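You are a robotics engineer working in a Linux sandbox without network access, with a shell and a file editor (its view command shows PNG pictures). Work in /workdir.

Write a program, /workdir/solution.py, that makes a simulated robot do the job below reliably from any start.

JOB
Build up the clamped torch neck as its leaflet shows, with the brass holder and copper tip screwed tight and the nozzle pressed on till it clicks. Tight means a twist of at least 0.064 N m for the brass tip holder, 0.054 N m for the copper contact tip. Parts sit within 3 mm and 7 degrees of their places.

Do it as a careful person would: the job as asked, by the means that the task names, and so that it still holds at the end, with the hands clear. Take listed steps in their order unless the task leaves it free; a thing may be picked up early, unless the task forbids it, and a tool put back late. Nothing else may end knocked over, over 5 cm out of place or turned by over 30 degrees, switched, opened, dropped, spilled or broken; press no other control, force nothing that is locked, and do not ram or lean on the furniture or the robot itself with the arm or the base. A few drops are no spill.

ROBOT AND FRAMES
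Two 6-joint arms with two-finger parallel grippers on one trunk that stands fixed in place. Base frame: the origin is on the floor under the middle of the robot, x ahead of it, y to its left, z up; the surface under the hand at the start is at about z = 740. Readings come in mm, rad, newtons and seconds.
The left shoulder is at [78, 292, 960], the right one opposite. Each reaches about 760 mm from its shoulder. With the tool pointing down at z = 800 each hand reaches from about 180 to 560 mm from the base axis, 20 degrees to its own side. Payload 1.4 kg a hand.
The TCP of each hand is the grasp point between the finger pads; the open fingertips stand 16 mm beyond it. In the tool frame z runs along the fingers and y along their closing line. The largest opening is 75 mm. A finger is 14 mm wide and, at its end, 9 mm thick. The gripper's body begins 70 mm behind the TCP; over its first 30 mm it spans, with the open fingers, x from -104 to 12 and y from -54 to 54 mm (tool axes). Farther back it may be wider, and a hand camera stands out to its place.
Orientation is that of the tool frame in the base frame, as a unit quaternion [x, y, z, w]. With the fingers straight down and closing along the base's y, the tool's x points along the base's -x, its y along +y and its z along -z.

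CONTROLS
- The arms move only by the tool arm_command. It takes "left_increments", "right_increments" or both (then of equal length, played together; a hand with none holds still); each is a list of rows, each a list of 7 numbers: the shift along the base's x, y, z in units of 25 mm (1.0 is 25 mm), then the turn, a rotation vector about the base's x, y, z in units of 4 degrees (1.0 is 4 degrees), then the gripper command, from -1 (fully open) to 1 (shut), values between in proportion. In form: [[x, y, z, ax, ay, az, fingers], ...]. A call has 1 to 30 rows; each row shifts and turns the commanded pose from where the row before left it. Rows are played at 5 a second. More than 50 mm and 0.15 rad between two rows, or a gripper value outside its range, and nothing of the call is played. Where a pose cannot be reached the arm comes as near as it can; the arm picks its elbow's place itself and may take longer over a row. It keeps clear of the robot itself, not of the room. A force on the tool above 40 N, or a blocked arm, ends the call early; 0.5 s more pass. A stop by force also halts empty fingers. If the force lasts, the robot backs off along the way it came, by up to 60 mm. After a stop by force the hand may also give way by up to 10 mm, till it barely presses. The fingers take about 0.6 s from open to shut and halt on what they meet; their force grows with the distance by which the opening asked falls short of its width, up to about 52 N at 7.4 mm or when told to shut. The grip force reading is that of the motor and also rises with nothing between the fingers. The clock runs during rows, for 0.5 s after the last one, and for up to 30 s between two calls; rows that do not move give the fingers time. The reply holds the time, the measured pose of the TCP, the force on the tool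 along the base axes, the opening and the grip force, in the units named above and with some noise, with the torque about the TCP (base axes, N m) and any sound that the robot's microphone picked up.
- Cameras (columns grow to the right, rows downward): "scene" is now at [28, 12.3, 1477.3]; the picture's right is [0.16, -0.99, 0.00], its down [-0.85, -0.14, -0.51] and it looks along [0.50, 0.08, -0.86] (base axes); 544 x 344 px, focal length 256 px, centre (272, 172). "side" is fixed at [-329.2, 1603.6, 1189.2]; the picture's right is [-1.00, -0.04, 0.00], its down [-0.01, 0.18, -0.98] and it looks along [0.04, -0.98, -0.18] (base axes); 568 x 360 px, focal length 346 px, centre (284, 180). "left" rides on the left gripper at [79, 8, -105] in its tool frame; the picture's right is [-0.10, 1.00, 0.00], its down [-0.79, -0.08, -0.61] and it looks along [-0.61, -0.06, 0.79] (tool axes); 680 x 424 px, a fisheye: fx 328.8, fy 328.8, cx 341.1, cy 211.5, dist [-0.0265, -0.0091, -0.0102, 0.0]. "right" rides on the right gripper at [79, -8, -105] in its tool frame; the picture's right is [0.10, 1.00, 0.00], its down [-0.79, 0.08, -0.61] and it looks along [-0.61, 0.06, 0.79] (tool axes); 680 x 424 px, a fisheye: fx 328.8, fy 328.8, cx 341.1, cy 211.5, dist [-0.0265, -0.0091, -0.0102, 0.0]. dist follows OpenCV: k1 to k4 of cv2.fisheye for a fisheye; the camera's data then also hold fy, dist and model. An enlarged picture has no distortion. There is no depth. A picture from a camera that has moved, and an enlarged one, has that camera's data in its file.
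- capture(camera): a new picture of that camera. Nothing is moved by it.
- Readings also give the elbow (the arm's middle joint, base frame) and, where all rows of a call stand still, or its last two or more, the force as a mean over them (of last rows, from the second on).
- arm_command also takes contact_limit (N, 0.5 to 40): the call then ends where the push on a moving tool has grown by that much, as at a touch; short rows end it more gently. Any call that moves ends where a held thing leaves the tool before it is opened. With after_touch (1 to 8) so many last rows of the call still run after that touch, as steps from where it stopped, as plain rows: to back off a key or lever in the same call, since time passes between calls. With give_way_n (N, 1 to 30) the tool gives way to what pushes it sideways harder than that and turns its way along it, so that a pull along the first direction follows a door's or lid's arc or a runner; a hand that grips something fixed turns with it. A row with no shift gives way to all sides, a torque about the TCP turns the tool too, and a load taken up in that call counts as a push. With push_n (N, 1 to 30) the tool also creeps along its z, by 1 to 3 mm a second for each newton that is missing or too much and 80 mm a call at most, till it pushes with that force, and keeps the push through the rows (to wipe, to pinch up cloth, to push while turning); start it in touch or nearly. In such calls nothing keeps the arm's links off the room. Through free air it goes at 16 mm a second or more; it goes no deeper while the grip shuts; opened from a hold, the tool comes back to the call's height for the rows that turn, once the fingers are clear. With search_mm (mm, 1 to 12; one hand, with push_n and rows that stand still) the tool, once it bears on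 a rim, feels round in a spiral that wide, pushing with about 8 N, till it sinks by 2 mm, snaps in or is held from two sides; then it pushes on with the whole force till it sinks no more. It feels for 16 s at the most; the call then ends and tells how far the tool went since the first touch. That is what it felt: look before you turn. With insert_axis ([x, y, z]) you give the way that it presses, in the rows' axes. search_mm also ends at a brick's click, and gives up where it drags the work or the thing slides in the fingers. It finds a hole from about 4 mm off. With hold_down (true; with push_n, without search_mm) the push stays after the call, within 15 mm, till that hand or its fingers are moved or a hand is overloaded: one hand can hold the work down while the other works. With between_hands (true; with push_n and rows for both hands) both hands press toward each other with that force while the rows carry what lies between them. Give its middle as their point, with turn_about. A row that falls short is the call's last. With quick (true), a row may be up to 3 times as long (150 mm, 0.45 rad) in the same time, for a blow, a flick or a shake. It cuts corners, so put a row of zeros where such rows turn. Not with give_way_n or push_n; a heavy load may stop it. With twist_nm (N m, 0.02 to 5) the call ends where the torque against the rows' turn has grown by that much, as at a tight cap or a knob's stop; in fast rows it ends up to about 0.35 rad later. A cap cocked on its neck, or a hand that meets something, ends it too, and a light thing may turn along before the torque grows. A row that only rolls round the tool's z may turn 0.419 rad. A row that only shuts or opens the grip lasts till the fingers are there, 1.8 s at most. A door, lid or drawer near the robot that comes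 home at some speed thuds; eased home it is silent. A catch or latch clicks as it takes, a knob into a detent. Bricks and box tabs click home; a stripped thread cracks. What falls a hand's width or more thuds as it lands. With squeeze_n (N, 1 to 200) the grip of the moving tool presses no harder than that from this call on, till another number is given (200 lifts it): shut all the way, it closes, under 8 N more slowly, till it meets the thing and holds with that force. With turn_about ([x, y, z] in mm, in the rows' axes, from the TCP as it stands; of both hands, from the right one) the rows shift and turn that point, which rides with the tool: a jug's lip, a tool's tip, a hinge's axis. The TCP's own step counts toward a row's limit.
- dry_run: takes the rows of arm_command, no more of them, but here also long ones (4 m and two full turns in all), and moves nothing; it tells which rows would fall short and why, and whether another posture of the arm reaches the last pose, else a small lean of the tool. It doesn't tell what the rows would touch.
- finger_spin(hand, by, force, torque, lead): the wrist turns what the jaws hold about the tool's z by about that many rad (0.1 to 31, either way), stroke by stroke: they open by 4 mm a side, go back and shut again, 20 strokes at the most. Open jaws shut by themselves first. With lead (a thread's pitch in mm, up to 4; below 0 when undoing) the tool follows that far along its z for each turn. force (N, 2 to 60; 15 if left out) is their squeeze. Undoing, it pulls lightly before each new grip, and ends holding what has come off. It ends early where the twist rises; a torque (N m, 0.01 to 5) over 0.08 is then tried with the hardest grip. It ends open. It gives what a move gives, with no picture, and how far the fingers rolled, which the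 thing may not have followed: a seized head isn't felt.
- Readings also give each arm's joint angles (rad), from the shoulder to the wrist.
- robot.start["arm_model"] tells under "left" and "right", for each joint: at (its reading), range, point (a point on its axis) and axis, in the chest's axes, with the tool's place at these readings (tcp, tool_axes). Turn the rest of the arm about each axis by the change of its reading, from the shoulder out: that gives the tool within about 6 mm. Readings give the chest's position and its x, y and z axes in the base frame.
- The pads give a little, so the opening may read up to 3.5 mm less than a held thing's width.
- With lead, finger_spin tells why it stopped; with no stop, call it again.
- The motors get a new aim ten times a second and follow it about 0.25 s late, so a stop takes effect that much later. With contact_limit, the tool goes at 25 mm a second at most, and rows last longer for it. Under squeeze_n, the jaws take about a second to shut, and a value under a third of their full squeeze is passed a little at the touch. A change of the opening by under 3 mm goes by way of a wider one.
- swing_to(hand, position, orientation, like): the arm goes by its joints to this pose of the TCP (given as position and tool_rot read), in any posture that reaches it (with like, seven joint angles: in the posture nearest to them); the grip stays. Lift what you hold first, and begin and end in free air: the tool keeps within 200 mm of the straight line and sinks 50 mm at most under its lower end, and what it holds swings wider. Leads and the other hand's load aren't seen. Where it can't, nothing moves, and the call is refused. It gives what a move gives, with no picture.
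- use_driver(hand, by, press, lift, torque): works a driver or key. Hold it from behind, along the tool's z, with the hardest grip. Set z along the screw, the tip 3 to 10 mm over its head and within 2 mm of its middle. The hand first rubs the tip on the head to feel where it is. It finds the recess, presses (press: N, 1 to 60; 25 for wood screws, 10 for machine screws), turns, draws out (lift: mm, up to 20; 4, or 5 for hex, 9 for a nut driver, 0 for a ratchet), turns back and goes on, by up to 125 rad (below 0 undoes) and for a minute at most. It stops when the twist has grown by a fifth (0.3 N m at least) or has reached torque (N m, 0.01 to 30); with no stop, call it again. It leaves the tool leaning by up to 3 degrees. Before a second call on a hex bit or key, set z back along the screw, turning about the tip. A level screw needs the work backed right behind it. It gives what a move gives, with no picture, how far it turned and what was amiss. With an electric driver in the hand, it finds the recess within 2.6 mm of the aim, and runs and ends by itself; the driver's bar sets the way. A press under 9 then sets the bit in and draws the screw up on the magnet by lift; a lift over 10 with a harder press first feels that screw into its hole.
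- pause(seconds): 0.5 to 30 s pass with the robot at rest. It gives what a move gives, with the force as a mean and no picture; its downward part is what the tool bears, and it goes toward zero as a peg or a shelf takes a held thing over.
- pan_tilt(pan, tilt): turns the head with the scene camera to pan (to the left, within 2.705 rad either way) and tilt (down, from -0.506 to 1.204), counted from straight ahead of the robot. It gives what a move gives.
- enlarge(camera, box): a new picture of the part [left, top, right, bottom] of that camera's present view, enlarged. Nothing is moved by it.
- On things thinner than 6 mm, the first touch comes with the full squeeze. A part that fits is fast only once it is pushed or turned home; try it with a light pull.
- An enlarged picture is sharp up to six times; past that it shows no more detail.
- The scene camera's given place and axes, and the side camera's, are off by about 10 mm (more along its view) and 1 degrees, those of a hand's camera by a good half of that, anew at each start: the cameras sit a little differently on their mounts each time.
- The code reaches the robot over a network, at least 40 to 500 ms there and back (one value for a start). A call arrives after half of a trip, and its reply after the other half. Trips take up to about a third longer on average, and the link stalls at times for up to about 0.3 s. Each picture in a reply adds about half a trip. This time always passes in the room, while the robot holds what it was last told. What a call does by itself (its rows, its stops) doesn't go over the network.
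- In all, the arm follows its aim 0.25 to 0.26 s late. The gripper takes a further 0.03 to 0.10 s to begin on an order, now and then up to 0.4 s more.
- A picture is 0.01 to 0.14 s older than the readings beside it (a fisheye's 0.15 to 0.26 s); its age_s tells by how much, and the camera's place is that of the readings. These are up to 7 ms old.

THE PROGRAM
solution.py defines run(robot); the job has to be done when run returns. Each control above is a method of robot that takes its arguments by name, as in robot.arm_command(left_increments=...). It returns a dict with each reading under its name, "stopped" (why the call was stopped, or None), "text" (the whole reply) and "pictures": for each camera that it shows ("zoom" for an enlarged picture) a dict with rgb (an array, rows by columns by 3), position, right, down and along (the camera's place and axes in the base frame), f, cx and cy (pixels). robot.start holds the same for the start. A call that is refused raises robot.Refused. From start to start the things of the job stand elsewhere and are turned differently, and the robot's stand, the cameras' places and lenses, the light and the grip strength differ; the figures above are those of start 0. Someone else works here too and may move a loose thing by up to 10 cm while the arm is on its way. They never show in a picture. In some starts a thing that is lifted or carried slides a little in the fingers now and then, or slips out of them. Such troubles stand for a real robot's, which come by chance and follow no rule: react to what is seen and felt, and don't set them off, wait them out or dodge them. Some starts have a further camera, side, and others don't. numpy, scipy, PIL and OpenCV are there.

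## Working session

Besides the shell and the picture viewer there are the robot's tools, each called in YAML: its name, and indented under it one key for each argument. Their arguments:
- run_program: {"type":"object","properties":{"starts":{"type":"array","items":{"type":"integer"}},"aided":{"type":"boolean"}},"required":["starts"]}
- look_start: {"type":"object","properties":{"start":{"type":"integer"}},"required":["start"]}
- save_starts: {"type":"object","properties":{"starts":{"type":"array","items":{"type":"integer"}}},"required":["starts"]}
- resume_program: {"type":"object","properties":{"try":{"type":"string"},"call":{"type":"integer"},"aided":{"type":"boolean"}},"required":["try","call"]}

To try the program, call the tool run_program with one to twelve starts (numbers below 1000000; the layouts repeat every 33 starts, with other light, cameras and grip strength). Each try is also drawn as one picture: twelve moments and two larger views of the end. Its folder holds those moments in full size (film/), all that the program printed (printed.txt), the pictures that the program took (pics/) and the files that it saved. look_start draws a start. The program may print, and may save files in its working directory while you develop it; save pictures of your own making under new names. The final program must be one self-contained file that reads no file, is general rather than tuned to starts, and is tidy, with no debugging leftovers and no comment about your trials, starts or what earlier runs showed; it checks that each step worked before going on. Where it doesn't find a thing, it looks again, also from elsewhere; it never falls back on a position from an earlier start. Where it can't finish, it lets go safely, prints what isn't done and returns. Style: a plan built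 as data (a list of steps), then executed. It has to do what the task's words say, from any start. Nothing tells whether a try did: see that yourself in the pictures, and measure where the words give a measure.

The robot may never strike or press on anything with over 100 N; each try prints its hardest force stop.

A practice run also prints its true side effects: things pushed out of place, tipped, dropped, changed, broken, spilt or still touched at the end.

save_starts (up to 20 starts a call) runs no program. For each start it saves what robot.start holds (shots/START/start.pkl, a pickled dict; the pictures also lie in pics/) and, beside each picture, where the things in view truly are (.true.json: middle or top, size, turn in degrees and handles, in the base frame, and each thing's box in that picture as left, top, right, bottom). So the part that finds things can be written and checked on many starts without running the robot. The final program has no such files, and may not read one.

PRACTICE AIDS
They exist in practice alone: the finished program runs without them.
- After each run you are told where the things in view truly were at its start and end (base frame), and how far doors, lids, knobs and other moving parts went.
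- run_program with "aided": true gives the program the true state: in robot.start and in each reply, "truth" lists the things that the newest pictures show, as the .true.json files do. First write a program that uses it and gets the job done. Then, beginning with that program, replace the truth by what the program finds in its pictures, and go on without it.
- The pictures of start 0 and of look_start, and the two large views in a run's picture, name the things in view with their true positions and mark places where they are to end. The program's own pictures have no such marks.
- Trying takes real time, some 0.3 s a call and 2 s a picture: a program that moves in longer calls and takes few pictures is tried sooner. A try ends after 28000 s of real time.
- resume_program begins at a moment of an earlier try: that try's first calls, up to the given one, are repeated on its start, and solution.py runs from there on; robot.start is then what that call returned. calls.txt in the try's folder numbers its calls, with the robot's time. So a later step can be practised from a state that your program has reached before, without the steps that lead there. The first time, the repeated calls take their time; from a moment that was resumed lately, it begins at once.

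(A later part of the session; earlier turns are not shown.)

```bash
cd /workdir; cat src/f_arm.py src/g_calibrate.py
```

```text
# ---------------------------------------------------------------- one arm with its hand and camera

RAISED = np.array([0.0, 0.0, 0.9, 1.5, 1.57, 0.0])
WIDE_OPEN, FULL_SQUEEZE = 75.0, 60.0
CROWDED = 12.0      # how much of its margins an arm may use up


def quaternion_matrix(quaternion):
    x, y, z, w = unit(quaternion)
    cross = np.array([[0, -z, y], [z, 0, -x], [-y, x, 0]])
    return np.eye(3) + 2 * w * cross + 2 * cross @ cross


class Link:
    """The robot's controls, keeping the newest readings and the sounds heard."""

    def __init__(self, robot):
        self.robot, self.readings, self.heard = robot, dict(robot.start), ""

    def call(self, control, **arguments):
        try:
            reply = getattr(self.robot, control)(**arguments)
        except self.robot.Refused as refusal:
            raise Trouble(f"{control} was refused: {refusal}") from None
        self.readings.update(reply)
        self.heard += "".join(line for line in reply["text"].splitlines() if line.startswith("heard"))
        return reply


class Arm:
    """Moves the point between the fingers to true poses, and takes pictures whose true poses are known."""

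    def __init__(self, link, side, bench):
        self.link, self.side, self.bench, self.chain = link, side, bench, Chain(side)
        self.lens = link.readings["pictures"][side]
        self.mount = inverse(self.motor_pose) @ camera_pose(self.lens)
        self.fingers = frame()          # the fingers' true frame in the tool frame, as the camera sees them
        self.slack = 0.0                # which side of its play the shoulder is on, -1 to 1
        self.shift = np.zeros(3)        # what the last look added to the learnt link errors
        self.asked = self.motor_pose    # where the motors come to rest under the last command, if nothing hinders them
        self.opening = WIDE_OPEN        # the opening asked for
        self.sightings, self.uncertainty, self.calibrated = [], None, False
        self.load, self.hold = None, None   # the part in the hand and its pose in the fingers' frame
        self.steady, self.random = False, np.random.default_rng(0)

    def read(self, name):
        return np.array(self.link.readings[f"{self.side}_{name}"], float)

    @property
    def q(self):
        return np.delete(self.read("joint angles"), 2)

    @property
    def gap(self):
        return float(self.read("finger_gap"))

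    @property
    def motor_pose(self):
        return frame(self.read("position"), quaternion_matrix(self.read("tool_rot")))

    @property
    def correction(self):
        return frame(self.shift) @ self.chain.correction(self.q, self.slack)

    @property
    def pose(self):
        return self.correction @ self.motor_pose @ self.fingers

    @property
    def camera(self):
        return self.correction @ self.motor_pose @ self.mount

    @property
    def aim(self):
        """The true pose that the hand is meant to have."""
        return self.correction @ self.asked @ self.fingers

    def solve(self, pose, slack=0.0, rounds=4):
        return self.chain.solve(frame(-self.shift) @ pose @ inverse(self.fingers), slack, rounds)

    def reach(self, *poses):
        return min(headroom(self.solve(pose, rounds=1)[0]) for pose in poses)

    def outward(self, point):
        return heading(point - self.chain.shoulder)

    def spheres(self, q, carried):
        """Spheres that fill the forearm at these joint angles, and where those that ride on the hand are then."""
        frames = self.chain.frames(q, self.chain.errors)
        return (np.c_[np.linspace(frames[2][:3, 3], frames[3][:3, 3], 5), np.full(5, 50)],
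                placed(carried, frame(self.shift) @ frames[6] @ self.fingers))

    def crowding(self, pose):
        """By how much the arm, with its hand at a pose, is too near the back row or its forearm too near anything."""
        forearm, hand = self.spheres(self.solve(pose, rounds=1)[0], hand_spheres(30, self.chain.sign))
        return max(self.bench.intrusion(np.vstack([forearm, hand])), 20 - self.bench.clearance(forearm))

    # -- moving

    def rows(self, aims):
        steps = [difference(b, a) for a, b in zip([self.asked] + aims, aims)]
        grip = float(np.clip(1 - 2 * self.opening / WIDE_OPEN, -1, 1))
        return [[*map(float, step[:3] / 25), *map(float, step[3:] / (4 * DEG)), grip] for step in steps]

    def play(self, aims, trim=0.0, **options):
        """Sends the motors through these poses, a row each; trim is how much of the final miss to make up for."""
        rows, shoulder = self.rows(aims), [self.q[0]] + [self.chain.joints(aim)[0] for aim in aims[:-1]]
        self.steady = False
        for first in range(0, len(rows), 30):
            reply = self.link.call("arm_command", **{f"{self.side}_increments": rows[first:first + 30]}, **options)
            if reply["stopped"] or "out of reach" in reply["text"]:
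                self.asked = self.motor_pose
                raise Trouble(f"the {self.side} arm stopped short: {reply['stopped'] or 'out of reach'}")
        for turn in np.diff(shoulder + [self.q[0]]):
            self.slack = float(np.clip(self.slack + turn / SHOULDER_PLAY, -1, 1))
        self.asked = nudged(aims[-1], trim * difference(self.motor_pose, aims[-1]))
        return reply

    def follow(self, poses, trim=0.0):
        aims, slack, shoulder = [], self.slack, self.q[0]
        for pose in poses:
            turn = self.solve(pose, slack)[0][0] - shoulder
            slack, shoulder = float(np.clip(slack + turn / SHOULDER_PLAY, -1, 1)), shoulder + turn
            aims.append(self.solve(pose, slack)[1])
        return self.play(aims, trim)

    def line(self, goal, step=12.0, trim=0.0):
        start = self.aim
        way = difference(goal, start)
        count = int(max(np.linalg.norm(way[:3]) / step, np.linalg.norm(way[3:]) / 0.1)) + 1
        return self.follow([nudged(start, way * k / count) for k in range(1, count + 1)], trim)

    def settle(self, goal, step, tolerance=0.9):
        """Goes to a pose and nudges the hand till the readings put it there, or till it bears on something."""
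        free = self.read("force")[2]
        for _ in range(3):
            self.line(goal, step, trim=0.5)
            miss = difference(self.pose, goal)[:3]
            if miss[2] > 0.5 and self.read("force")[2] > free + 5:
                self.line(raised(goal, miss[2]), step)
                return
            if np.linalg.norm(miss) < tolerance:
                return

    def touch_down(self, pose, depth, press):
        """Lowers the hand, to at most depth below a pose, till something bears it, and stays press mm below there."""
        for height in np.arange(self.aim[2, 3] - pose[2, 3] - 1.5, -depth, -1.5):
            self.line(raised(pose, height), 1.5)
            if self.pose[2, 3] - self.aim[2, 3] > 3:
                break
        self.line(raised(pose, self.pose[2, 3] - pose[2, 3] - press), 1.5)

    def withdraw(self, goal):
        """Backs away to a pose; if that is out of reach, the shoulder alone lifts the hand."""
        if self.reach(goal) > 0:
            self.line(goal, 6, trim=0.5)
        else:
            self.play([self.chain.frames(self.q - [0, lift, 0, 0, 0, 0])[6] for lift in np.linspace(0.01, 0.1, 9)])

    def push(self, pose, force):
        """Aims the soft joints past a pose by just so much that the hand, held there, pushes with this force."""
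        q = self.solve(pose)[0]
        self.play([self.chain.frames(q + self.chain.give(q, force))[6]] * 2)

    def open(self, opening):
        self.opening, self.load = min(opening, WIDE_OPEN), None
        self.play([self.asked] * 2)

    def shut(self, squeeze):
        self.opening = 0.0
        self.play([self.asked] * 3, squeeze_n=squeeze)

    def holds(self, part):
        return part.width - 4.5 < self.gap < 2 * part.radius + 1.5

    def joint_path(self, corners):
        path = []
        for a, b in zip([self.q] + corners, corners):
            count = int(max(abs(b - a).max() / 0.09, abs((b - a)[:3]).sum() / 0.065, abs((b - a)[1:4].sum()) / 0.08)) + 1
            path += [a + (b - a) * k / count for k in range(1, count + 1)]
        return path

    def risk(self, path, margin):
        """How much closer than its ends allow, or than the margin, a path brings forearm, hand and load to things."""
        carried = hand_spheres(max(self.gap, self.opening), self.chain.sign)
        if self.load is not None:
            carried = np.vstack([carried, placed(self.load.spheres(), self.hold)])
        room, depth = [], []
        for q in [self.q] + path:
            body = np.vstack(self.spheres(q, carried))
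            room.append(self.bench.clearance(body))
            depth.append(self.bench.intrusion(body))
        rank = np.arange(len(room))
        wanted = np.minimum(margin, np.minimum(room[0] + 2 * rank, room[-1] + 2 * rank[::-1]))
        return max((wanted - room).max(), max(depth) - max(depth[0], depth[-1]))

    def ways(self, end):
        """Ways to six joint angles, as lists of corners, the plainest first."""
        ends, ways = (self.q, end), [[end]]
        detours = [[q - lift * np.array([0, 1, 0, -0.6, 0, 0]) for q in ends] for lift in (0.12, 0.25, 0.45)]
        detours += [[self.chain.joints(raised(backed(self.chain.frames(q)[6], back), up)) for q in ends]
                    for back, up in ((0, 50), (50, 0), (0, 110), (50, 80), (0, 180))]
        for first, last in detours:
            ways += [[first, end], [last, end], [first, last, end]]
        scatter = [0, -0.2, 0, 0, 0, 0], [0, 0.2, 0.2, 0.25, 0.15, 0.2]
        ways += [[q + self.random.normal(*scatter) for q in ends] + [end] for _ in range(30)]
        furthest_back = min(-0.35, self.q[1], end[1])
        return [way for way in ways if all(headroom(q) >= 0 and q[1] >= furthest_back for q in way)]

    def travel(self, goal, margin=24.0):
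        """Goes to a pose, or to six joint angles, by a way that is clear of everything known and of the robot."""
        end = self.solve(goal)[0] if np.ndim(goal) == 2 else goal
        for share in (1.0, 0.55):
            for path in map(self.joint_path, self.ways(end)):
                if self.risk(path, margin * share) < 1.0:
                    aims = [self.chain.frames(q)[6] for q in path]
                    rows = self.rows(aims[::-1][::-(-len(aims) // 30)][::-1])
                    verdict = self.link.call("dry_run", **{f"{self.side}_increments": rows})["text"]
                    if "fall short" not in verdict:
                        self.play(aims, trim=0.5)
                        return
                    if "no clear posture" in verdict:
                        raise NoWay(f"the {self.side} arm would meet the robot's body")
        raise NoWay(f"there is no clear way for the {self.side} arm")

    def rise(self):
        """From where it starts, lifts the arm out of the head's view; it never swings outwards past straight ahead."""
        q = self.q
        corners = [np.r_[q[0], min(q[1], 0.1), 1.55, RAISED[3:5], q[5]], np.r_[q[0], RAISED[1:5], q[5]],
                   np.r_[min(q[0], 0), RAISED[1:]]]
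        self.play([self.chain.frames(q)[6] for q in self.joint_path(corners)])

    def rest(self):
        if abs(self.q - RAISED)[1:].max() > 0.1:
            self.travel(RAISED)

    # -- looking

    def look(self, points, margin, neck=True):
        """An enlarged picture round these points, with the fingers and the known things as blockers."""
        if not self.steady:
            self.link.call("pause", seconds=0.5)
        self.steady, camera = True, self.camera
        local = carry(inverse(camera), points)
        aside = np.linalg.norm(local[:, :2], axis=1, keepdims=True)
        angle = np.minimum(np.arctan2(aside, local[:, 2:]), 1.3)
        bent = angle * (1 + sum(k * angle ** (2 * n + 2) for n, k in enumerate(self.lens["dist"])))
        pixels = [self.lens["cx"], self.lens["cy"]] + self.lens["f"] * bent * local[:, :2] / aside
        size = np.array(self.lens["rgb"].shape[1::-1])
        pad = margin * self.lens["f"] / np.linalg.norm(local.mean(0))
        side = np.minimum(np.maximum(np.ptp(pixels, axis=0) + 2 * pad, size / 6), size)
        corner = np.clip((pixels.min(0) + pixels.max(0) - side) / 2, 0, size - side)
        box = [int(n) for n in (*corner, *(corner + side))]
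        picture = self.link.call("enlarge", camera=self.side, box=box)["pictures"]["zoom"]
        blockers = self.bench.scenery(neck) + [(Fingers(self.gap), self.pose)]
        return View(picture, camera, blockers + ([] if self.load is None else [(self.load.shape, self.pose @ self.hold)]))

    def find_fingers(self):
        """Measures where the fingertips are from the camera; gives whether they were seen."""
        view = self.look(carry(self.pose, [[0, s * (self.gap / 2 + 8), z] for s in (1, -1) for z in (16, -25)]), 14)
        view.blockers = []
        fit = locate(view, Fingers(self.gap), self.pose, spread(6, 0.3), 14)
        if fit.score > 0.6:
            self.fingers = self.fingers @ inverse(self.pose) @ fit.pose
        return fit.score > 0.6

    def learn(self, view, fit):
        """Takes in a sighting of the neck and solves for the link errors anew."""
        noise = np.linalg.inv(fit.information + np.linalg.inv(spread(50, 30))) + spread(0.45, 0.18)
        on_tool = self.mount @ inverse(view.pose) @ fit.pose
        self.sightings.append((self.q - [SHOULDER_PLAY * self.slack, 0, 0, 0, 0, 0], on_tool, np.linalg.inv(noise)))
        chain, stiffness = self.chain, np.diag(self.chain.doubt.ravel() ** -2.0)
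        for attempt in range(4):
            normal, pull = stiffness.copy(), -stiffness @ chain.errors.ravel()
            for q, seen_on_tool, weight in self.sightings:
                seen = chain.frames(q, chain.errors)[6] @ seen_on_tool
                miss, slopes = difference(self.bench.neck, seen), chain.slopes(q, seen[:3, 3])
                weight = weight / (1 + (miss @ weight @ miss / 15 if attempt > 1 else 0))
                normal, pull = normal + slopes.T @ weight @ slopes, pull + slopes.T @ weight @ miss
            chain.errors = chain.errors + np.linalg.solve(normal, pull).reshape(7, 6)
        self.uncertainty = np.linalg.inv(normal)
        self.shift = self.shift + self.bench.top - (self.correction @ self.motor_pose @ on_tool)[:3, 3]


# ---------------------------------------------------------------- what a hand's camera measures

SEEN = 0.58     # the share of a shape's edges that must show


def facing(point, yaw, lean, back):
    """A hand pose whose camera sees the point between the fingertips, this far beyond them."""
    R = leaning(yaw, lean)
    return frame(point - back * R @ unit([-79, 0, 105]), R)


def sight_neck(arm, with_plate=False):
    """Looks at the neck and learns from it; gives whether it was seen."""
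    bench, doubt = arm.bench, spread(30, 4)
    if arm.sightings:
        slopes = arm.chain.slopes(arm.q, bench.top)
        doubt = 4 * slopes @ arm.uncertainty @ slopes.T + spread(1.2, 0.4)
    radius, arm.shift = min(60.0, 3 + 1.5 * np.sqrt(np.diag(doubt)[:3].max())), np.zeros(3)
    close, bare = arm.look(carry(bench.neck, [[0, 0, 8], [0, 0, -38]]), radius + 14, neck=False), bench.stack(shown=1)
    fit = locate(close, bench.stack() if radius > 10 else bare, bench.neck, doubt, radius)
    if radius > 10:
        fit = Fit([(close, bare)], bench.neck, doubt, fit.pose)
    if fit.score < SEEN:
        return False
    if with_plate:
        wide = arm.look(carry(fit.pose, Plate.CENTRE + [[0, 95, 0], [0, -95, 0]]), 50, neck=False)
        top = fit.pose[:3, 3]
        turns = [turned(fit.pose, angle * DEG, top) for angle in range(-8, 9, 2)]
        starts = [frame(top, swing(moved[:3, :3] @ Plate.CENTRE, carry(moved, Plate.CENTRE) - top) @ moved[:3, :3])
                  for _, moved in candidates(wide, PLATE, turns, 14)[:3]]
        both = [Fit([(close, bare), (wide, PLATE)], bench.neck, doubt, start) for start in starts]
        fit = max([fit] + both, key=lambda found: (found is not fit and found.score > 0.7) + found.score)
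    arm.learn(close, fit)
    return True


def face(arm, point, turn, lean, back, margin=24.0):
    """Brings the hand to where its camera sees a point, or further back if need be; gives whether it could."""
    spheres = hand_spheres(arm.opening, arm.chain.sign)
    for more in (0, 25, 50, 90, 140, 200):
        pose = facing(point, arm.outward(point) + turn * DEG, lean * DEG, back + more)
        if arm.reach(pose) > 0.08 and arm.bench.clearance(placed(spheres, pose)) > 25 and arm.crowding(pose) < CROWDED:
            with suppress(NoWay):
                arm.travel(pose, margin)
                return True
    return False


def calibrate(arm):
    """Learns an arm's errors from looks at the neck, first from afar and then from the postures of the work."""
    top, fingers_seen, arm.opening = arm.bench.top, False, 40.0
    for look in ((0, 15, 130), (35, 10, 110), (-35, 10, 110), (0, 30, 80), (20, 25, 170), (-20, 25, 170)):
        if len(arm.sightings) < 4 and face(arm, top, *look, 24 if arm.sightings else 60):
            sight_neck(arm, with_plate=True)
    if len(arm.sightings) < 2:
        raise Trouble(f"the {arm.side} hand's camera does not find the neck")
    for look in ((30, 40, 30), (-30, 40, 30), (-55, 55, 30), (0, 50, 30), (55, 55, 30)):
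        if face(arm, top + 45 * UP, *look):
            sight_neck(arm)
            fingers_seen = fingers_seen or arm.find_fingers()
    if not fingers_seen:
        raise Trouble(f"the {arm.side} hand's camera does not find its own fingers")
    arm.calibrated = True


def see_part(arm, part, pose, radius, tilt=1.2):
    """Fits a part that is within radius of a pose; if it looks odd, it may also be well tilted from there."""
    view = arm.look(part.ends(pose), radius + part.radius + 3)
    yaw = tilt if abs(pose[2, 2]) > 0.97 and part.shape is not HOLDER else 10
    fit = locate(view, part.shape, pose, spread(0.5 * radius, [tilt, tilt, yaw]), radius, part.spins())
    if fit.score < 0.75:
        tilts = [rotation(10 * DEG * axis) @ R for axis in circle(1, 0, 1)[2][::4] for R in part.spins()]
        other = locate(view, part.shape, pose, spread(radius, 10), radius + 4, tilts + part.spins())
        fit = other if other.score > fit.score + 0.1 else fit
    return fit


def see_tumbled(arm, part, radius):
    """Fits a part that may rest in any attitude."""
    middle, reach = part.middle(part.pose), radius + part.length / 2
    view = arm.look(middle[None], reach + part.radius + 3)
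    fits = [locate(view, part.shape, frame(middle), spread(radius, doubt), reach, part.attitudes(tilt))
            for tilt, doubt in ((0, [1.2, 1.2, 10]), (90, [3, 3, 10]), (40, 12))]
    return max(fits, key=lambda found: found.score)


def see_hold(arm):
    """Measures how the held part lies between the fingers; gives whether it was seen."""
    fit = see_part(arm, arm.load, arm.pose @ arm.hold, 3, 2.5)
    if fit.score < 0.7:
        other = see_part(arm, arm.load, arm.pose @ arm.hold, 12, 8)
        fit = other if other.score > fit.score + 0.1 or fit.score < SEEN else fit
    if fit.score >= SEEN:
        arm.hold = inverse(arm.pose) @ fit.pose
    return fit.score >= SEEN


def measure_hold(arm):
    if not arm.holds(arm.load):
        raise Trouble(f"the {arm.load.name} is not between the fingers")
    if not see_hold(arm):
        raise Trouble(f"the {arm.load.name} cannot be made out between the fingers")


def sight_loose(arm, part, radius):
    """Looks at a loose part and lines the hand's frame up with it."""
    leaning_over = 0.1 < abs(part.pose[2, 2]) < 0.97
    fit = see_part(arm, part, part.pose, radius, 5 if leaning_over else 1.2)
    if fit.score < 0.7 and not part.end_known:
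        fit = max(fit, see_tumbled(arm, part, radius), key=lambda found: found.score - 0.12 * (found is not fit))
    if fit.score < SEEN + 0.1 * (abs(fit.pose[:3, 2] @ part.pose[:3, 2]) < 0.85):
        part.lose()
        raise Trouble(f"the {part.name} is not where it was")
    middle, R = part.middle(part.pose), part.level(fit.pose[:3, :3])
    if middle[2] < TABLE + 70:
        middle[2] = arm.bench.floor(middle, R) + part.depth(R)
    arm.shift = arm.shift + middle - part.middle(fit.pose)
    part.pose = part.about(middle, R)


def seek_on_neck(arm, part):
    """Looks whether a lost part has stayed on the neck, in its place or caught on top."""
    for turn in (0, 35):
        if face(arm, arm.bench.top + (part.mouth + 5) * UP, turn, 40, 90):
            sight_neck(arm)
            fits = [see_part(arm, part, frame(arm.bench.top + height * UP), 9) for height in (part.loose, part.mouth)]
            fit = max(fits, key=lambda found: found.score)
            if fit.score > 0.7:
                part.pose, part.mounted = fit.pose, in_place(part, fit.pose, arm.bench.top)
                return True
    return False


def in_place(part, pose, top):
    offset = pose[:3, 3] - top
    return np.hypot(*offset[:2]) < 3 and offset[2] < part.loose + 4 and tilt_of(pose) < 10 * DEG


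def centred(part, pose, eye, top):
    """The pose upright on the neck's axis that lies on the same line of sight."""
    sight = part.middle(pose) - eye
    height = eye[2] + sight[2] * ((top - eye)[:2] @ sight[:2]) / (sight[:2] @ sight[:2])
    return spun(heading(pose[:3, 0]), [*top[:2], height - part.length / 2])


def sight_mounted(arm, part):
    """Looks at a part on the neck, from other sides too if need be; gives the height of its foot over the neck."""
    for turn in (None, 0, 35, -35):
        if turn is not None:
            arm.withdraw(backed(arm.aim, 25))
            face(arm, part.middle(part.pose), turn, 40, 70)
        if sight_neck(arm):
            fit = see_part(arm, part, part.pose, 4)
            if fit.score > SEEN and in_place(part, fit.pose, arm.bench.top):
                part.pose = centred(part, fit.pose, arm.camera[:3, 3], arm.bench.top)
                return part.pose[2, 3] - arm.bench.top[2]
    part.pose, part.mounted = None, False
    raise Trouble(f"the {part.name} is not on the neck")
```

```bash
cd /workdir; cat src/h_survey.py src/i_finder.py src/j_grasp.py
```

```text
# ---------------------------------------------------------------- the head camera

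class Head:
    """Takes sharp pictures of the bench, pieced together from enlargements."""
    TILE = np.array([91, 57])

    def __init__(self, link):
        self.link, self.error = link, frame()

    def glance(self, point=None):
        """A wide picture, after turning to the point if one is given."""
        if point is not None:
            sight = point - self.link.readings["chest position"] - 515 * UP
            self.link.call("pan_tilt", pan=float(heading(sight)),
                           tilt=float(min(np.arctan2(-sight[2], np.hypot(*sight[:2])), 1.2)))
        picture = self.link.call("capture", camera="scene")["pictures"]["scene"]
        self.wide = View(picture, self.error @ camera_pose(picture))
        return self.wide

    def study(self, points):
        """A sharp picture that covers the space between these points."""
        size = np.array(self.wide.rgb.shape[1::-1])
        hull = cv2.convexHull(np.clip(self.wide.project(points), 0, size - 1).astype(np.float32))
        low, extent = hull.min((0, 1)), np.ptp(hull, axis=(0, 1))
        counts = np.ceil(extent / (self.TILE - 1)).astype(int)
        low = np.clip(low + (extent - counts * (self.TILE - 1)) / 2, 0, size - self.TILE).astype(int)
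        zoom = size[0] / self.TILE[0]
        centre = (self.wide.centre + 0.5 - low) * zoom
        rgb = np.zeros((*(counts * (self.TILE - 1) * zoom).astype(int)[::-1], 3), np.uint8)
        for cell in np.ndindex(*counts):
            corner = np.minimum(low + cell * (self.TILE - 1), size - self.TILE)
            square = (corner + self.TILE * [[0, 0], [1, 0], [1, 1], [0, 1]]).astype(np.float32)
            if cv2.intersectConvexConvex(hull, square)[0] > 0:
                tile = self.link.call("enlarge", camera="scene",
                                      box=[int(n) for n in (*corner, *(corner + self.TILE))])["pictures"]["zoom"]
                scale = self.wide.f * zoom / tile["f"]
                shift = centre - 0.5 - scale * (np.array([tile["cx"], tile["cy"]]) - 0.5)
                cv2.warpAffine(np.asarray(tile["rgb"]), np.c_[scale * np.eye(2), shift], rgb.shape[1::-1], rgb,
                               cv2.INTER_CUBIC, cv2.BORDER_TRANSPARENT)
        return View({"rgb": rgb, "f": self.wide.f * zoom, "cx": centre[0], "cy": centre[1]}, self.wide.pose, shrink=2)


def top_view(view, place, half, step):
    """The picture laid flat on the x-y plane of a frame, and the point that each of its cells shows."""
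    x, y = np.meshgrid(*(np.arange(-size, size + 1, step) for size in half), indexing="ij")
    points = carry(place, np.dstack([x, y, 0 * x]))
    ahead = (points - view.eye) @ view.pose[:3, 2] > 100
    pixels = np.where(ahead[..., None], view.project(points), -9).astype(np.float32)
    blur = max(0.3, 0.4 * step * view.f / np.linalg.norm(place[:3, 3] - view.eye))
    return cv2.remap(cv2.GaussianBlur(view.rgb, (0, 0), blur), pixels, None, cv2.INTER_LINEAR).astype(np.float32), points


def best_slabs(level, points, half, step, yaws, count):
    """Where a rectangle is higher in a top view's level than all that lies round it; the best places first."""
    reach = int((max(half) + 25) * 1.1 / step)
    cells = np.dstack(np.meshgrid(*[np.arange(-reach, reach + 1) * step] * 2, indexing="ij"))
    level = cv2.copyMakeBorder(level, *[reach] * 4, cv2.BORDER_REPLICATE)
    matches = []
    for yaw in yaws:
        beyond = abs(cells @ rotation(yaw * UP)[:2, :2]) - half
        near, inside = (beyond.max(-1) > 4) & (beyond.max(-1) < 25), beyond.max(-1) < 0
        ends = near & (beyond[..., np.argmin(half)] < 0)
        means = [cv2.matchTemplate(level, (area / area.sum()).astype(np.float32), cv2.TM_CCORR)
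                 for area in (inside, near & ~ends, ends)]
        matches.append(means[0] - 0.6 * means[1] - 0.4 * means[2])
    matches, found = np.array(matches), []
    for _ in range(count):
        turn, row, column = np.unravel_index(matches.argmax(), matches.shape)
        found.append((points[row, column], yaws[turn]))
        matches[:, np.linalg.norm(points - points[row, column], axis=-1) < 60] = -np.inf
    return found


def clamp_guesses(view):
    """Poses that the neck may have, from dark slabs on a light ground in a wide picture."""
    flat, points = top_view(view, frame([500, 0, TABLE + 5]), (400, 800), 5)
    level = flat.mean(-1)
    darkness = -np.minimum(level / np.percentile(level, 80), 1.0)
    slabs = best_slabs(darkness, points, Plate.HALF, 5, np.arange(-90, 91, 7.5) * DEG, 4)
    return [frame(point, rotation(yaw * UP)) @ frame(-Plate.CENTRE - 5 * UP) for point, yaw in slabs]


def fit_clamp(view, guess):
    """Fits the clamp's foot and the neck together."""
    foot = carry(guess, Plate.CENTRE)
    turns = [turned(guess, angle * DEG, foot) for angle in range(-12, 13, 2)]
    doubt = spread(25, [1.5, 1.5, 3])
    start = Fit([(view, PLATE)], candidates(view, PLATE, turns, 30)[0][1], doubt).pose
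    top = locate(view, NECK, start, spread(8, 1.5), 9).pose
    start = frame(top[:3, 3], swing(carry(start, Plate.CENTRE) - start[:3, 3], carry(start, Plate.CENTRE) - top[:3, 3])
                  @ start[:3, :3])
    return Fit([(view, PLATE), (view, NECK)], frame(start[:3, 3], rotation(heading(start[:3, 0]) * UP)), doubt, start)


def levelling(view, neck):
    """What corrects a camera's pose so that the neck, as it sees it, stands upright on the table."""
    R = swing(neck[:3, 2], UP)
    error = frame(view.eye - R @ view.eye, R)
    return raised(error, TABLE + NECK_HEIGHT - (error @ neck)[2, 3])


def find_board(view, neck):
    """The pose of the blue peg board, with x towards the end of the thin peg; None if it does not show."""
    flat, points = top_view(view, neck @ frame([-140, -30, BOARD.length - NECK_HEIGHT]), (180, 300), 3)
    blue = np.clip(3 * np.log((flat[..., 2] + 10) / (flat[..., 0] + 10)) - 0.6, 0, 1)
    (point, yaw), = best_slabs(blue, points, (28, 160), 3, np.arange(-45, 46, 2.5) * DEG, 1)
    guess = frame(point - BOARD.length * UP, rotation((yaw - np.pi / 2) * UP) @ neck[:3, :3])
    doubt = spread([5, 5, 0.2], [0.1, 0.1, 2])
    fit = Fit([(view, BOARD)], guess, doubt, candidates(view, BOARD, [guess], 8)[0][1])
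    if fit.score < 0.55:
        return None
    hole, peg = (top_view(view, fit.pose @ frame([x, 0, BOARD.length]), (2, 2), 1)[0].mean() for x in (-60, 60))
    return fit.pose if hole < peg else turned(fit.pose, np.pi, fit.pose[:3, 3])


# ---------------------------------------------------------------- finding loose parts in a picture

class Finder:
    """Searches one picture for parts that rest on the bench."""

    def __init__(self, view, bench, cell, height_doubt):
        self.view, self.bench, self.cell, self.height_doubt = view, bench, cell, height_doubt
        colour = np.log(view.small + 4)
        tints = colour[..., :2] - colour[..., 1:]
        plain = (np.linalg.norm(tints, axis=-1) < 0.25) & (view.small.mean(-1) > np.percentile(view.small, 80) * 0.6)
        self.tints = tints - (np.median(tints[plain], 0) if plain.any() else 0)
        self.lit = np.clip(6 * (view.small.max(-1) / np.percentile(view.small, 80) - 0.35), 0, 1)
        self.field, self.alike = view.field, None

    def likeness(self, points):
        """How well the colour at each point is that of the part sought, 0 to 1."""
        cells = ((self.view.project(points)[None] + 0.5) / self.view.shrink - 0.5).astype(np.float32)
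        return cv2.remap(self.alike, cells, None, cv2.INTER_LINEAR)[0]

    def resting(self, part, pose):
        """The pose on the same line of sight at which the part touches what is under it."""
        eye, R = self.view.eye, pose[:3, :3]
        sight = part.middle(pose) - eye
        for floor in (TABLE + BOARD.length, TABLE + Plate.THICK, TABLE):
            middle = eye + sight * (floor + part.depth(R) - eye[2]) / sight[2]
            if self.bench.floor(middle, R) == floor:
                break
        return part.about(middle, R)

    def merit(self, part, fit):
        whole = len(self.view.outline(part.shape, fit.pose, whole=True, hidden=True)[0])
        colour = np.percentile(self.likeness(carry(fit.pose, part.skin(1.2))), 60)
        doubts = sum(np.linalg.norm(part.middle(fit.pose) - place) < 12 for place in part.letdowns)
        doubts += self.bench.intrusion(placed(part.spheres(), fit.pose)) > 20
        return fit.score * min(1.0, 1.6 * fit.count / whole) * min(1.0, 1.5 * colour) * 0.75 ** doubts

    def attend(self, part):
        """Keeps only those edges in the picture's edge field that lie by the part's colour and on no known thing."""
        off = 0 * self.tints if part.tint is None else (self.tints - part.tint) / (0.14 + 0.3 * np.abs(part.tint))
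        self.alike = (self.lit * np.exp(-(off ** 2).sum(-1) / 2)).astype(np.float32)
        self.view.field = self.field * np.minimum(1, 1.5 * cv2.dilate(self.alike, np.ones((7, 7))))[..., None]
        self.view.blockers = self.bench.scenery()
        outlines = [carry(other.pose, np.vstack([other.skin(), other.skin(3) * [1, 1, 0] + other.length * UP]))
                    for other in self.bench.parts if other is not part and other.pose is not None]
        outlines += [carry(self.bench.neck, np.vstack([circle(r, 0, 5)[0] + end for end in (a, b)]))
                     for a, b, r in Plate.WITH_NECK]
        for points in outlines:
            cells = (self.view.project(points) / self.view.shrink).astype(np.int32)
            cv2.fillConvexPoly(self.view.field, cv2.convexHull(cells), (0, 0))

    def find(self, part, places):
        """The best (merit, pose) of the part within half a cell of any of these places."""
        self.attend(part)
        steps = np.arange(-0.7, 0.71, 0.04) * self.cell
        cell = np.array([[x, y, 12] for x in steps for y in steps])
        places = [place for place in places if self.view.shows(self.view.project(place), -20)
                  and np.sort(self.likeness(place + cell))[-2] > 0.5]
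        best = 0.0, None
        for tilts, doubt, weight in (((0,), spread([3, 3, self.height_doubt], [1, 1, 15]), 1.0),
                                     ((90,), spread([4, 4, self.height_doubt], [1.5, 1.5, 10]), 0.97),
                                     ((25, 45, 68), spread([4, 4, self.height_doubt + 2], 12), 0.83)):
            if best[0] > 0.85 * weight:
                break
            guesses = []
            for place in places:
                poses = [part.about(place + part.depth(R) * UP, R) for tilt in tilts for R in part.attitudes(tilt)]
                guesses += candidates(self.view, part.shape, poses, 0.75 * self.cell)[:3]
            guesses = [(match * (0.2 + self.likeness(carry(pose, part.skin(1.2))).mean()), self.resting(part, pose))
                       for match, pose in guesses]
            for _, pose in sorted(guesses, key=lambda guess: -guess[0])[:5]:
                fit = Fit([(self.view, part.shape)], pose, doubt, rounds=((5, 20), (3, 10), (2.5, 1)))
                best = max(best, (weight * self.merit(part, fit), fit.pose), key=lambda found: found[0])
        return best


# ---------------------------------------------------------------- choosing how to grip and where to set down

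FINGERTIP = np.array([[7, 0, 16], [-5, 0, 16]])
SPARE_REACH = 0.06
CLOSE_LOOK = 14.0   # how far short of its grip the hand takes a last look
WORKING_LEANS = (45, 38, 30, 20, 52, 60, 68, 76)
BITES = (12, 8, 5.5, 4.2)
OTHER_LEANS = (10, 0, -15, -30, -45, -60, 90, 105, 120, 135)


@dataclass
class Grasp:
    """A hand's pose on a part that rests on the bench."""
    cost: float
    foot: np.ndarray
    hand: np.ndarray
    hover: np.ndarray
    opening: float


def grip(spin, lean, low, bite=12.0):
    """The fingers in a part's frame: low is their tips' height over its foot, bite their reach past its axis."""
    R = leaning(0, lean)
    tips = FINGERTIP @ R.T
    return spun(spin) @ frame([bite - tips[:, 0].max(), 0, low - tips[:, 2].min()], R)


def purchase(part, hand):
    """How many mm of a part's length lie well between the pads."""
    x, _, z = carry(inverse(hand), np.arange(*part.band)[:, None] * UP).T
    return np.clip(np.min([7 - x, 16 - z, 0.7 * (21 + x - z), z + 12], 0) / 2.5, 0, 1).sum()


def poised(hold, foot):
    """The hand pose that has its part's foot in this frame, the fingers leaning towards the frame's x."""
    hand = inverse(hold)
    return foot @ spun(np.pi / 2 - heading(hand[:3, 1])) @ hand


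def stance(arm, part, hold):
    """The reach that an arm has to spare in putting a held part on, and the best frame for it on the neck's top."""
    bench, body, found = arm.bench, hand_spheres(30, arm.chain.sign)[FINGER_SPHERES:], []
    steepest = rotation([0, -max(key[2] for key in part.way) * DEG, 0])
    feet = [frame((bench.summit + 20) * UP), frame(part.mouth * UP, steepest), frame(part.loose * UP)]
    for turn in (0, 15, -15, 30, -30, 45, -45):
        base = spun(arm.outward(bench.top) + turn * DEG, bench.top)
        hands = [poised(hold, base @ foot) for foot in feet]
        room = min(bench.clearance(placed(body, hand)) for hand in hands)
        found.append((min(arm.reach(*hands), 0.25, (room - 6) / 50) - abs(turn) / 1500, base))
    return max(found, key=lambda item: item[0])


def over_table(hand, spheres=hand_spheres(10, 0)):
    """Whether a hand points downwards and is wholly above the table."""
    return hand[2, 2] < -0.2 and (spheres[:, :3] @ hand[2, :3] - spheres[:, 3]).min() + hand[2, 3] > TABLE


def weigh(arm, part, foot, hand, cost=0.0):
    """The grasp with this hand pose on a resting part; None if the hand cannot see it, come in or lift it."""
    def room(gap, poses, ignore=()):
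        spheres = hand_spheres(gap, arm.chain.sign)
        spheres[:, 3] += 0.05 * np.linalg.norm(spheres[:, :3] - 14 * UP, axis=1)
        return arm.bench.clearance(np.vstack([placed(spheres, pose) for pose in poses]), ignore)

    if not over_table(hand) or arm.reach(hand) < SPARE_REACH:
        return None
    if room(part.width, [raised(hand, lift) for lift in (0, 15, 35)], [part.shape]) < 0:
        return None
    hover = backed(hand, 30)
    while to_cylinder(carry(inverse(foot) @ hover, FINGERTIP), part.radius, 0, part.length).min() < 16:
        hover = backed(hover, 6)
    reach, found = arm.reach(hand, hover, raised(hand, 35)), []
    for opening in 2 * part.radius + np.array([14, 10, 7]):
        spare = room(opening, [raised(hand, 4), backed(hand, 10), backed(hand, 20), hover])
        if reach > SPARE_REACH and min(spare, room(opening, [hand])) >= 0:
            found.append(Grasp(cost + 20 * max(0, 0.3 - reach) + 3 * max(0, 4 - spare), foot, hand, hover, opening))
    if not found:
        return None
    grasp = min(found, key=lambda grasp: grasp.cost)
    hidden = max(arm.bench.hidden(part, foot, (pose @ arm.mount)[:3, 3]) for pose in (hover, backed(hand, CLOSE_LOOK)))
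    crowding = max(arm.crowding(pose) for pose in (hand, hover, raised(hand, 35)))
    grasp.cost += 10 * hidden + crowding / 3
    return grasp if hidden < 0.6 and crowding < CROWDED else None


def best_grasp(arm, part, pose, leans, near=None, either_end=True, bites=BITES):
    """The cheapest grasp with any of these leans, given with their costs; the hand should be turned like near."""
    feet = [pose] + (part.reversible and either_end) * [part.end_for_end(pose)]
    options = []
    for lean, higher, bite in product(leans, (0, 1.2, 3, 7, 14, 28), bites):
        held = grip(0, lean * DEG, part.low + higher, bite)
        length = purchase(part, held)
        for foot, spin in product(feet, np.arange(0, 360, 15) * DEG):
            hand = foot @ spun(spin) @ held
            if length > 3 and over_table(hand):
                cost = leans[lean] + higher / 3 + (12 - bite) / 4 + max(0, 8 - length)
                cost += 5 * abs(wrapped(spin - 30 * DEG, 60 * DEG)) * (part.shape is HOLDER)
                cost += 0 if near is None else 4 * angle_between(hand, near)
                cost += sum(5 * np.exp(-(angle_between(hand, other) / 0.4) ** 2) for other in part.tried)
                options.append((cost, pose if part.end_known else foot, hand))
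    best = None
    for cost, foot, hand in sorted(options, key=lambda option: option[0]):
        if best is not None and cost >= best.cost:
            break
        grasp = weigh(arm, part, foot, hand, cost)
        if grasp is not None and (best is None or grasp.cost < best.cost):
            best = grasp
    return best


def working_leans(arm, part):
    """The leans of a grip with which an arm can put a part on the neck, and their costs."""
    spare = {lean: stance(arm, part, inverse(grip(0, lean * DEG, part.low)))[0] for lean in WORKING_LEANS}
    return {lean: abs(lean - 45) / 5 + 30 * max(0, 0.2 - reach) for lean, reach in spare.items() if reach > SPARE_REACH}


def free_spots(bench, part):
    """Open places on the table, well apart from one another; the roomiest first."""
    spots = bench.spots(range(-220, -55, 10), range(-230, 190, 10))
    room = bench.distances(spots + 10 * UP, [part.shape])
    merit, found = np.minimum(room, 45) - 0.02 * np.linalg.norm(spots - bench.top, axis=1), []
    for k in np.argsort(-merit):
        if room[k] > part.radius + 18 and all(np.linalg.norm(spots[k] - spot) > 60 for spot in found):
            found.append(spots[k])
    return found


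def resting_place(arm, part, hold, good=lambda foot: True):
    """The grasp with which a held part can be left at a good place on the table; standing, if that can be done."""
    spots = free_spots(arm.bench, part)
    attitudes = [np.eye(3)] + [lying(angle * DEG) for angle in range(0, 360, 45)] + part.reversible * [FINGERS_DOWN]
    for R, spot in product(attitudes, spots):
        foot = part.about(spot + part.depth(R) * UP, R)
        if arm.bench.clearance(placed(part.spheres(), raised(foot, 8)), [part.shape]) > 6:
            feet = [foot @ spun(spin * DEG) for spin in range(0, 360, 15)]
            found = [grasp for grasp in (weigh(arm, part, turn, turn @ inverse(hold)) for turn in feet) if grasp]
            if found and good(foot):
                return min(found, key=lambda grasp: grasp.cost)
    return None


def plan_fetch(arms, part, choice, near=None):
    """Which arm of a choice takes a part, with which grasp, and where it has to change its grip, if it has to."""
    leans = {arm: working_leans(arm, part) for arm in arms}

    def direct(arm, pose, near=None):
        return best_grasp(arm, part, pose, leans[arm], near, either_end=not part.end_known)

    def cost(option):
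        arm, grasp = option
        return grasp.cost + 5 * (not arm.calibrated) + 2 * arms.index(arm)

    options = [(arm, grasp) for arm in choice if (grasp := direct(arm, part.pose, near))]
    if options:
        return *min(options, key=cost), None
    options = [(arm, grasp) for arm, lean, bites in product(choice, WORKING_LEANS + OTHER_LEANS, (BITES, BITES[-1:]))
               if (grasp := best_grasp(arm, part, part.pose, {lean: 0}, near, bites=bites))]
    for arm, grasp in sorted(options, key=cost):
        place = resting_place(arm, part, inverse(grasp.hand) @ grasp.foot,
                              lambda foot: any(direct(other, foot) for other in arms))
        if place is not None:
            return arm, grasp, place
    part.lose()
    raise Trouble(f"no grip has been found for the {part.name}")
```

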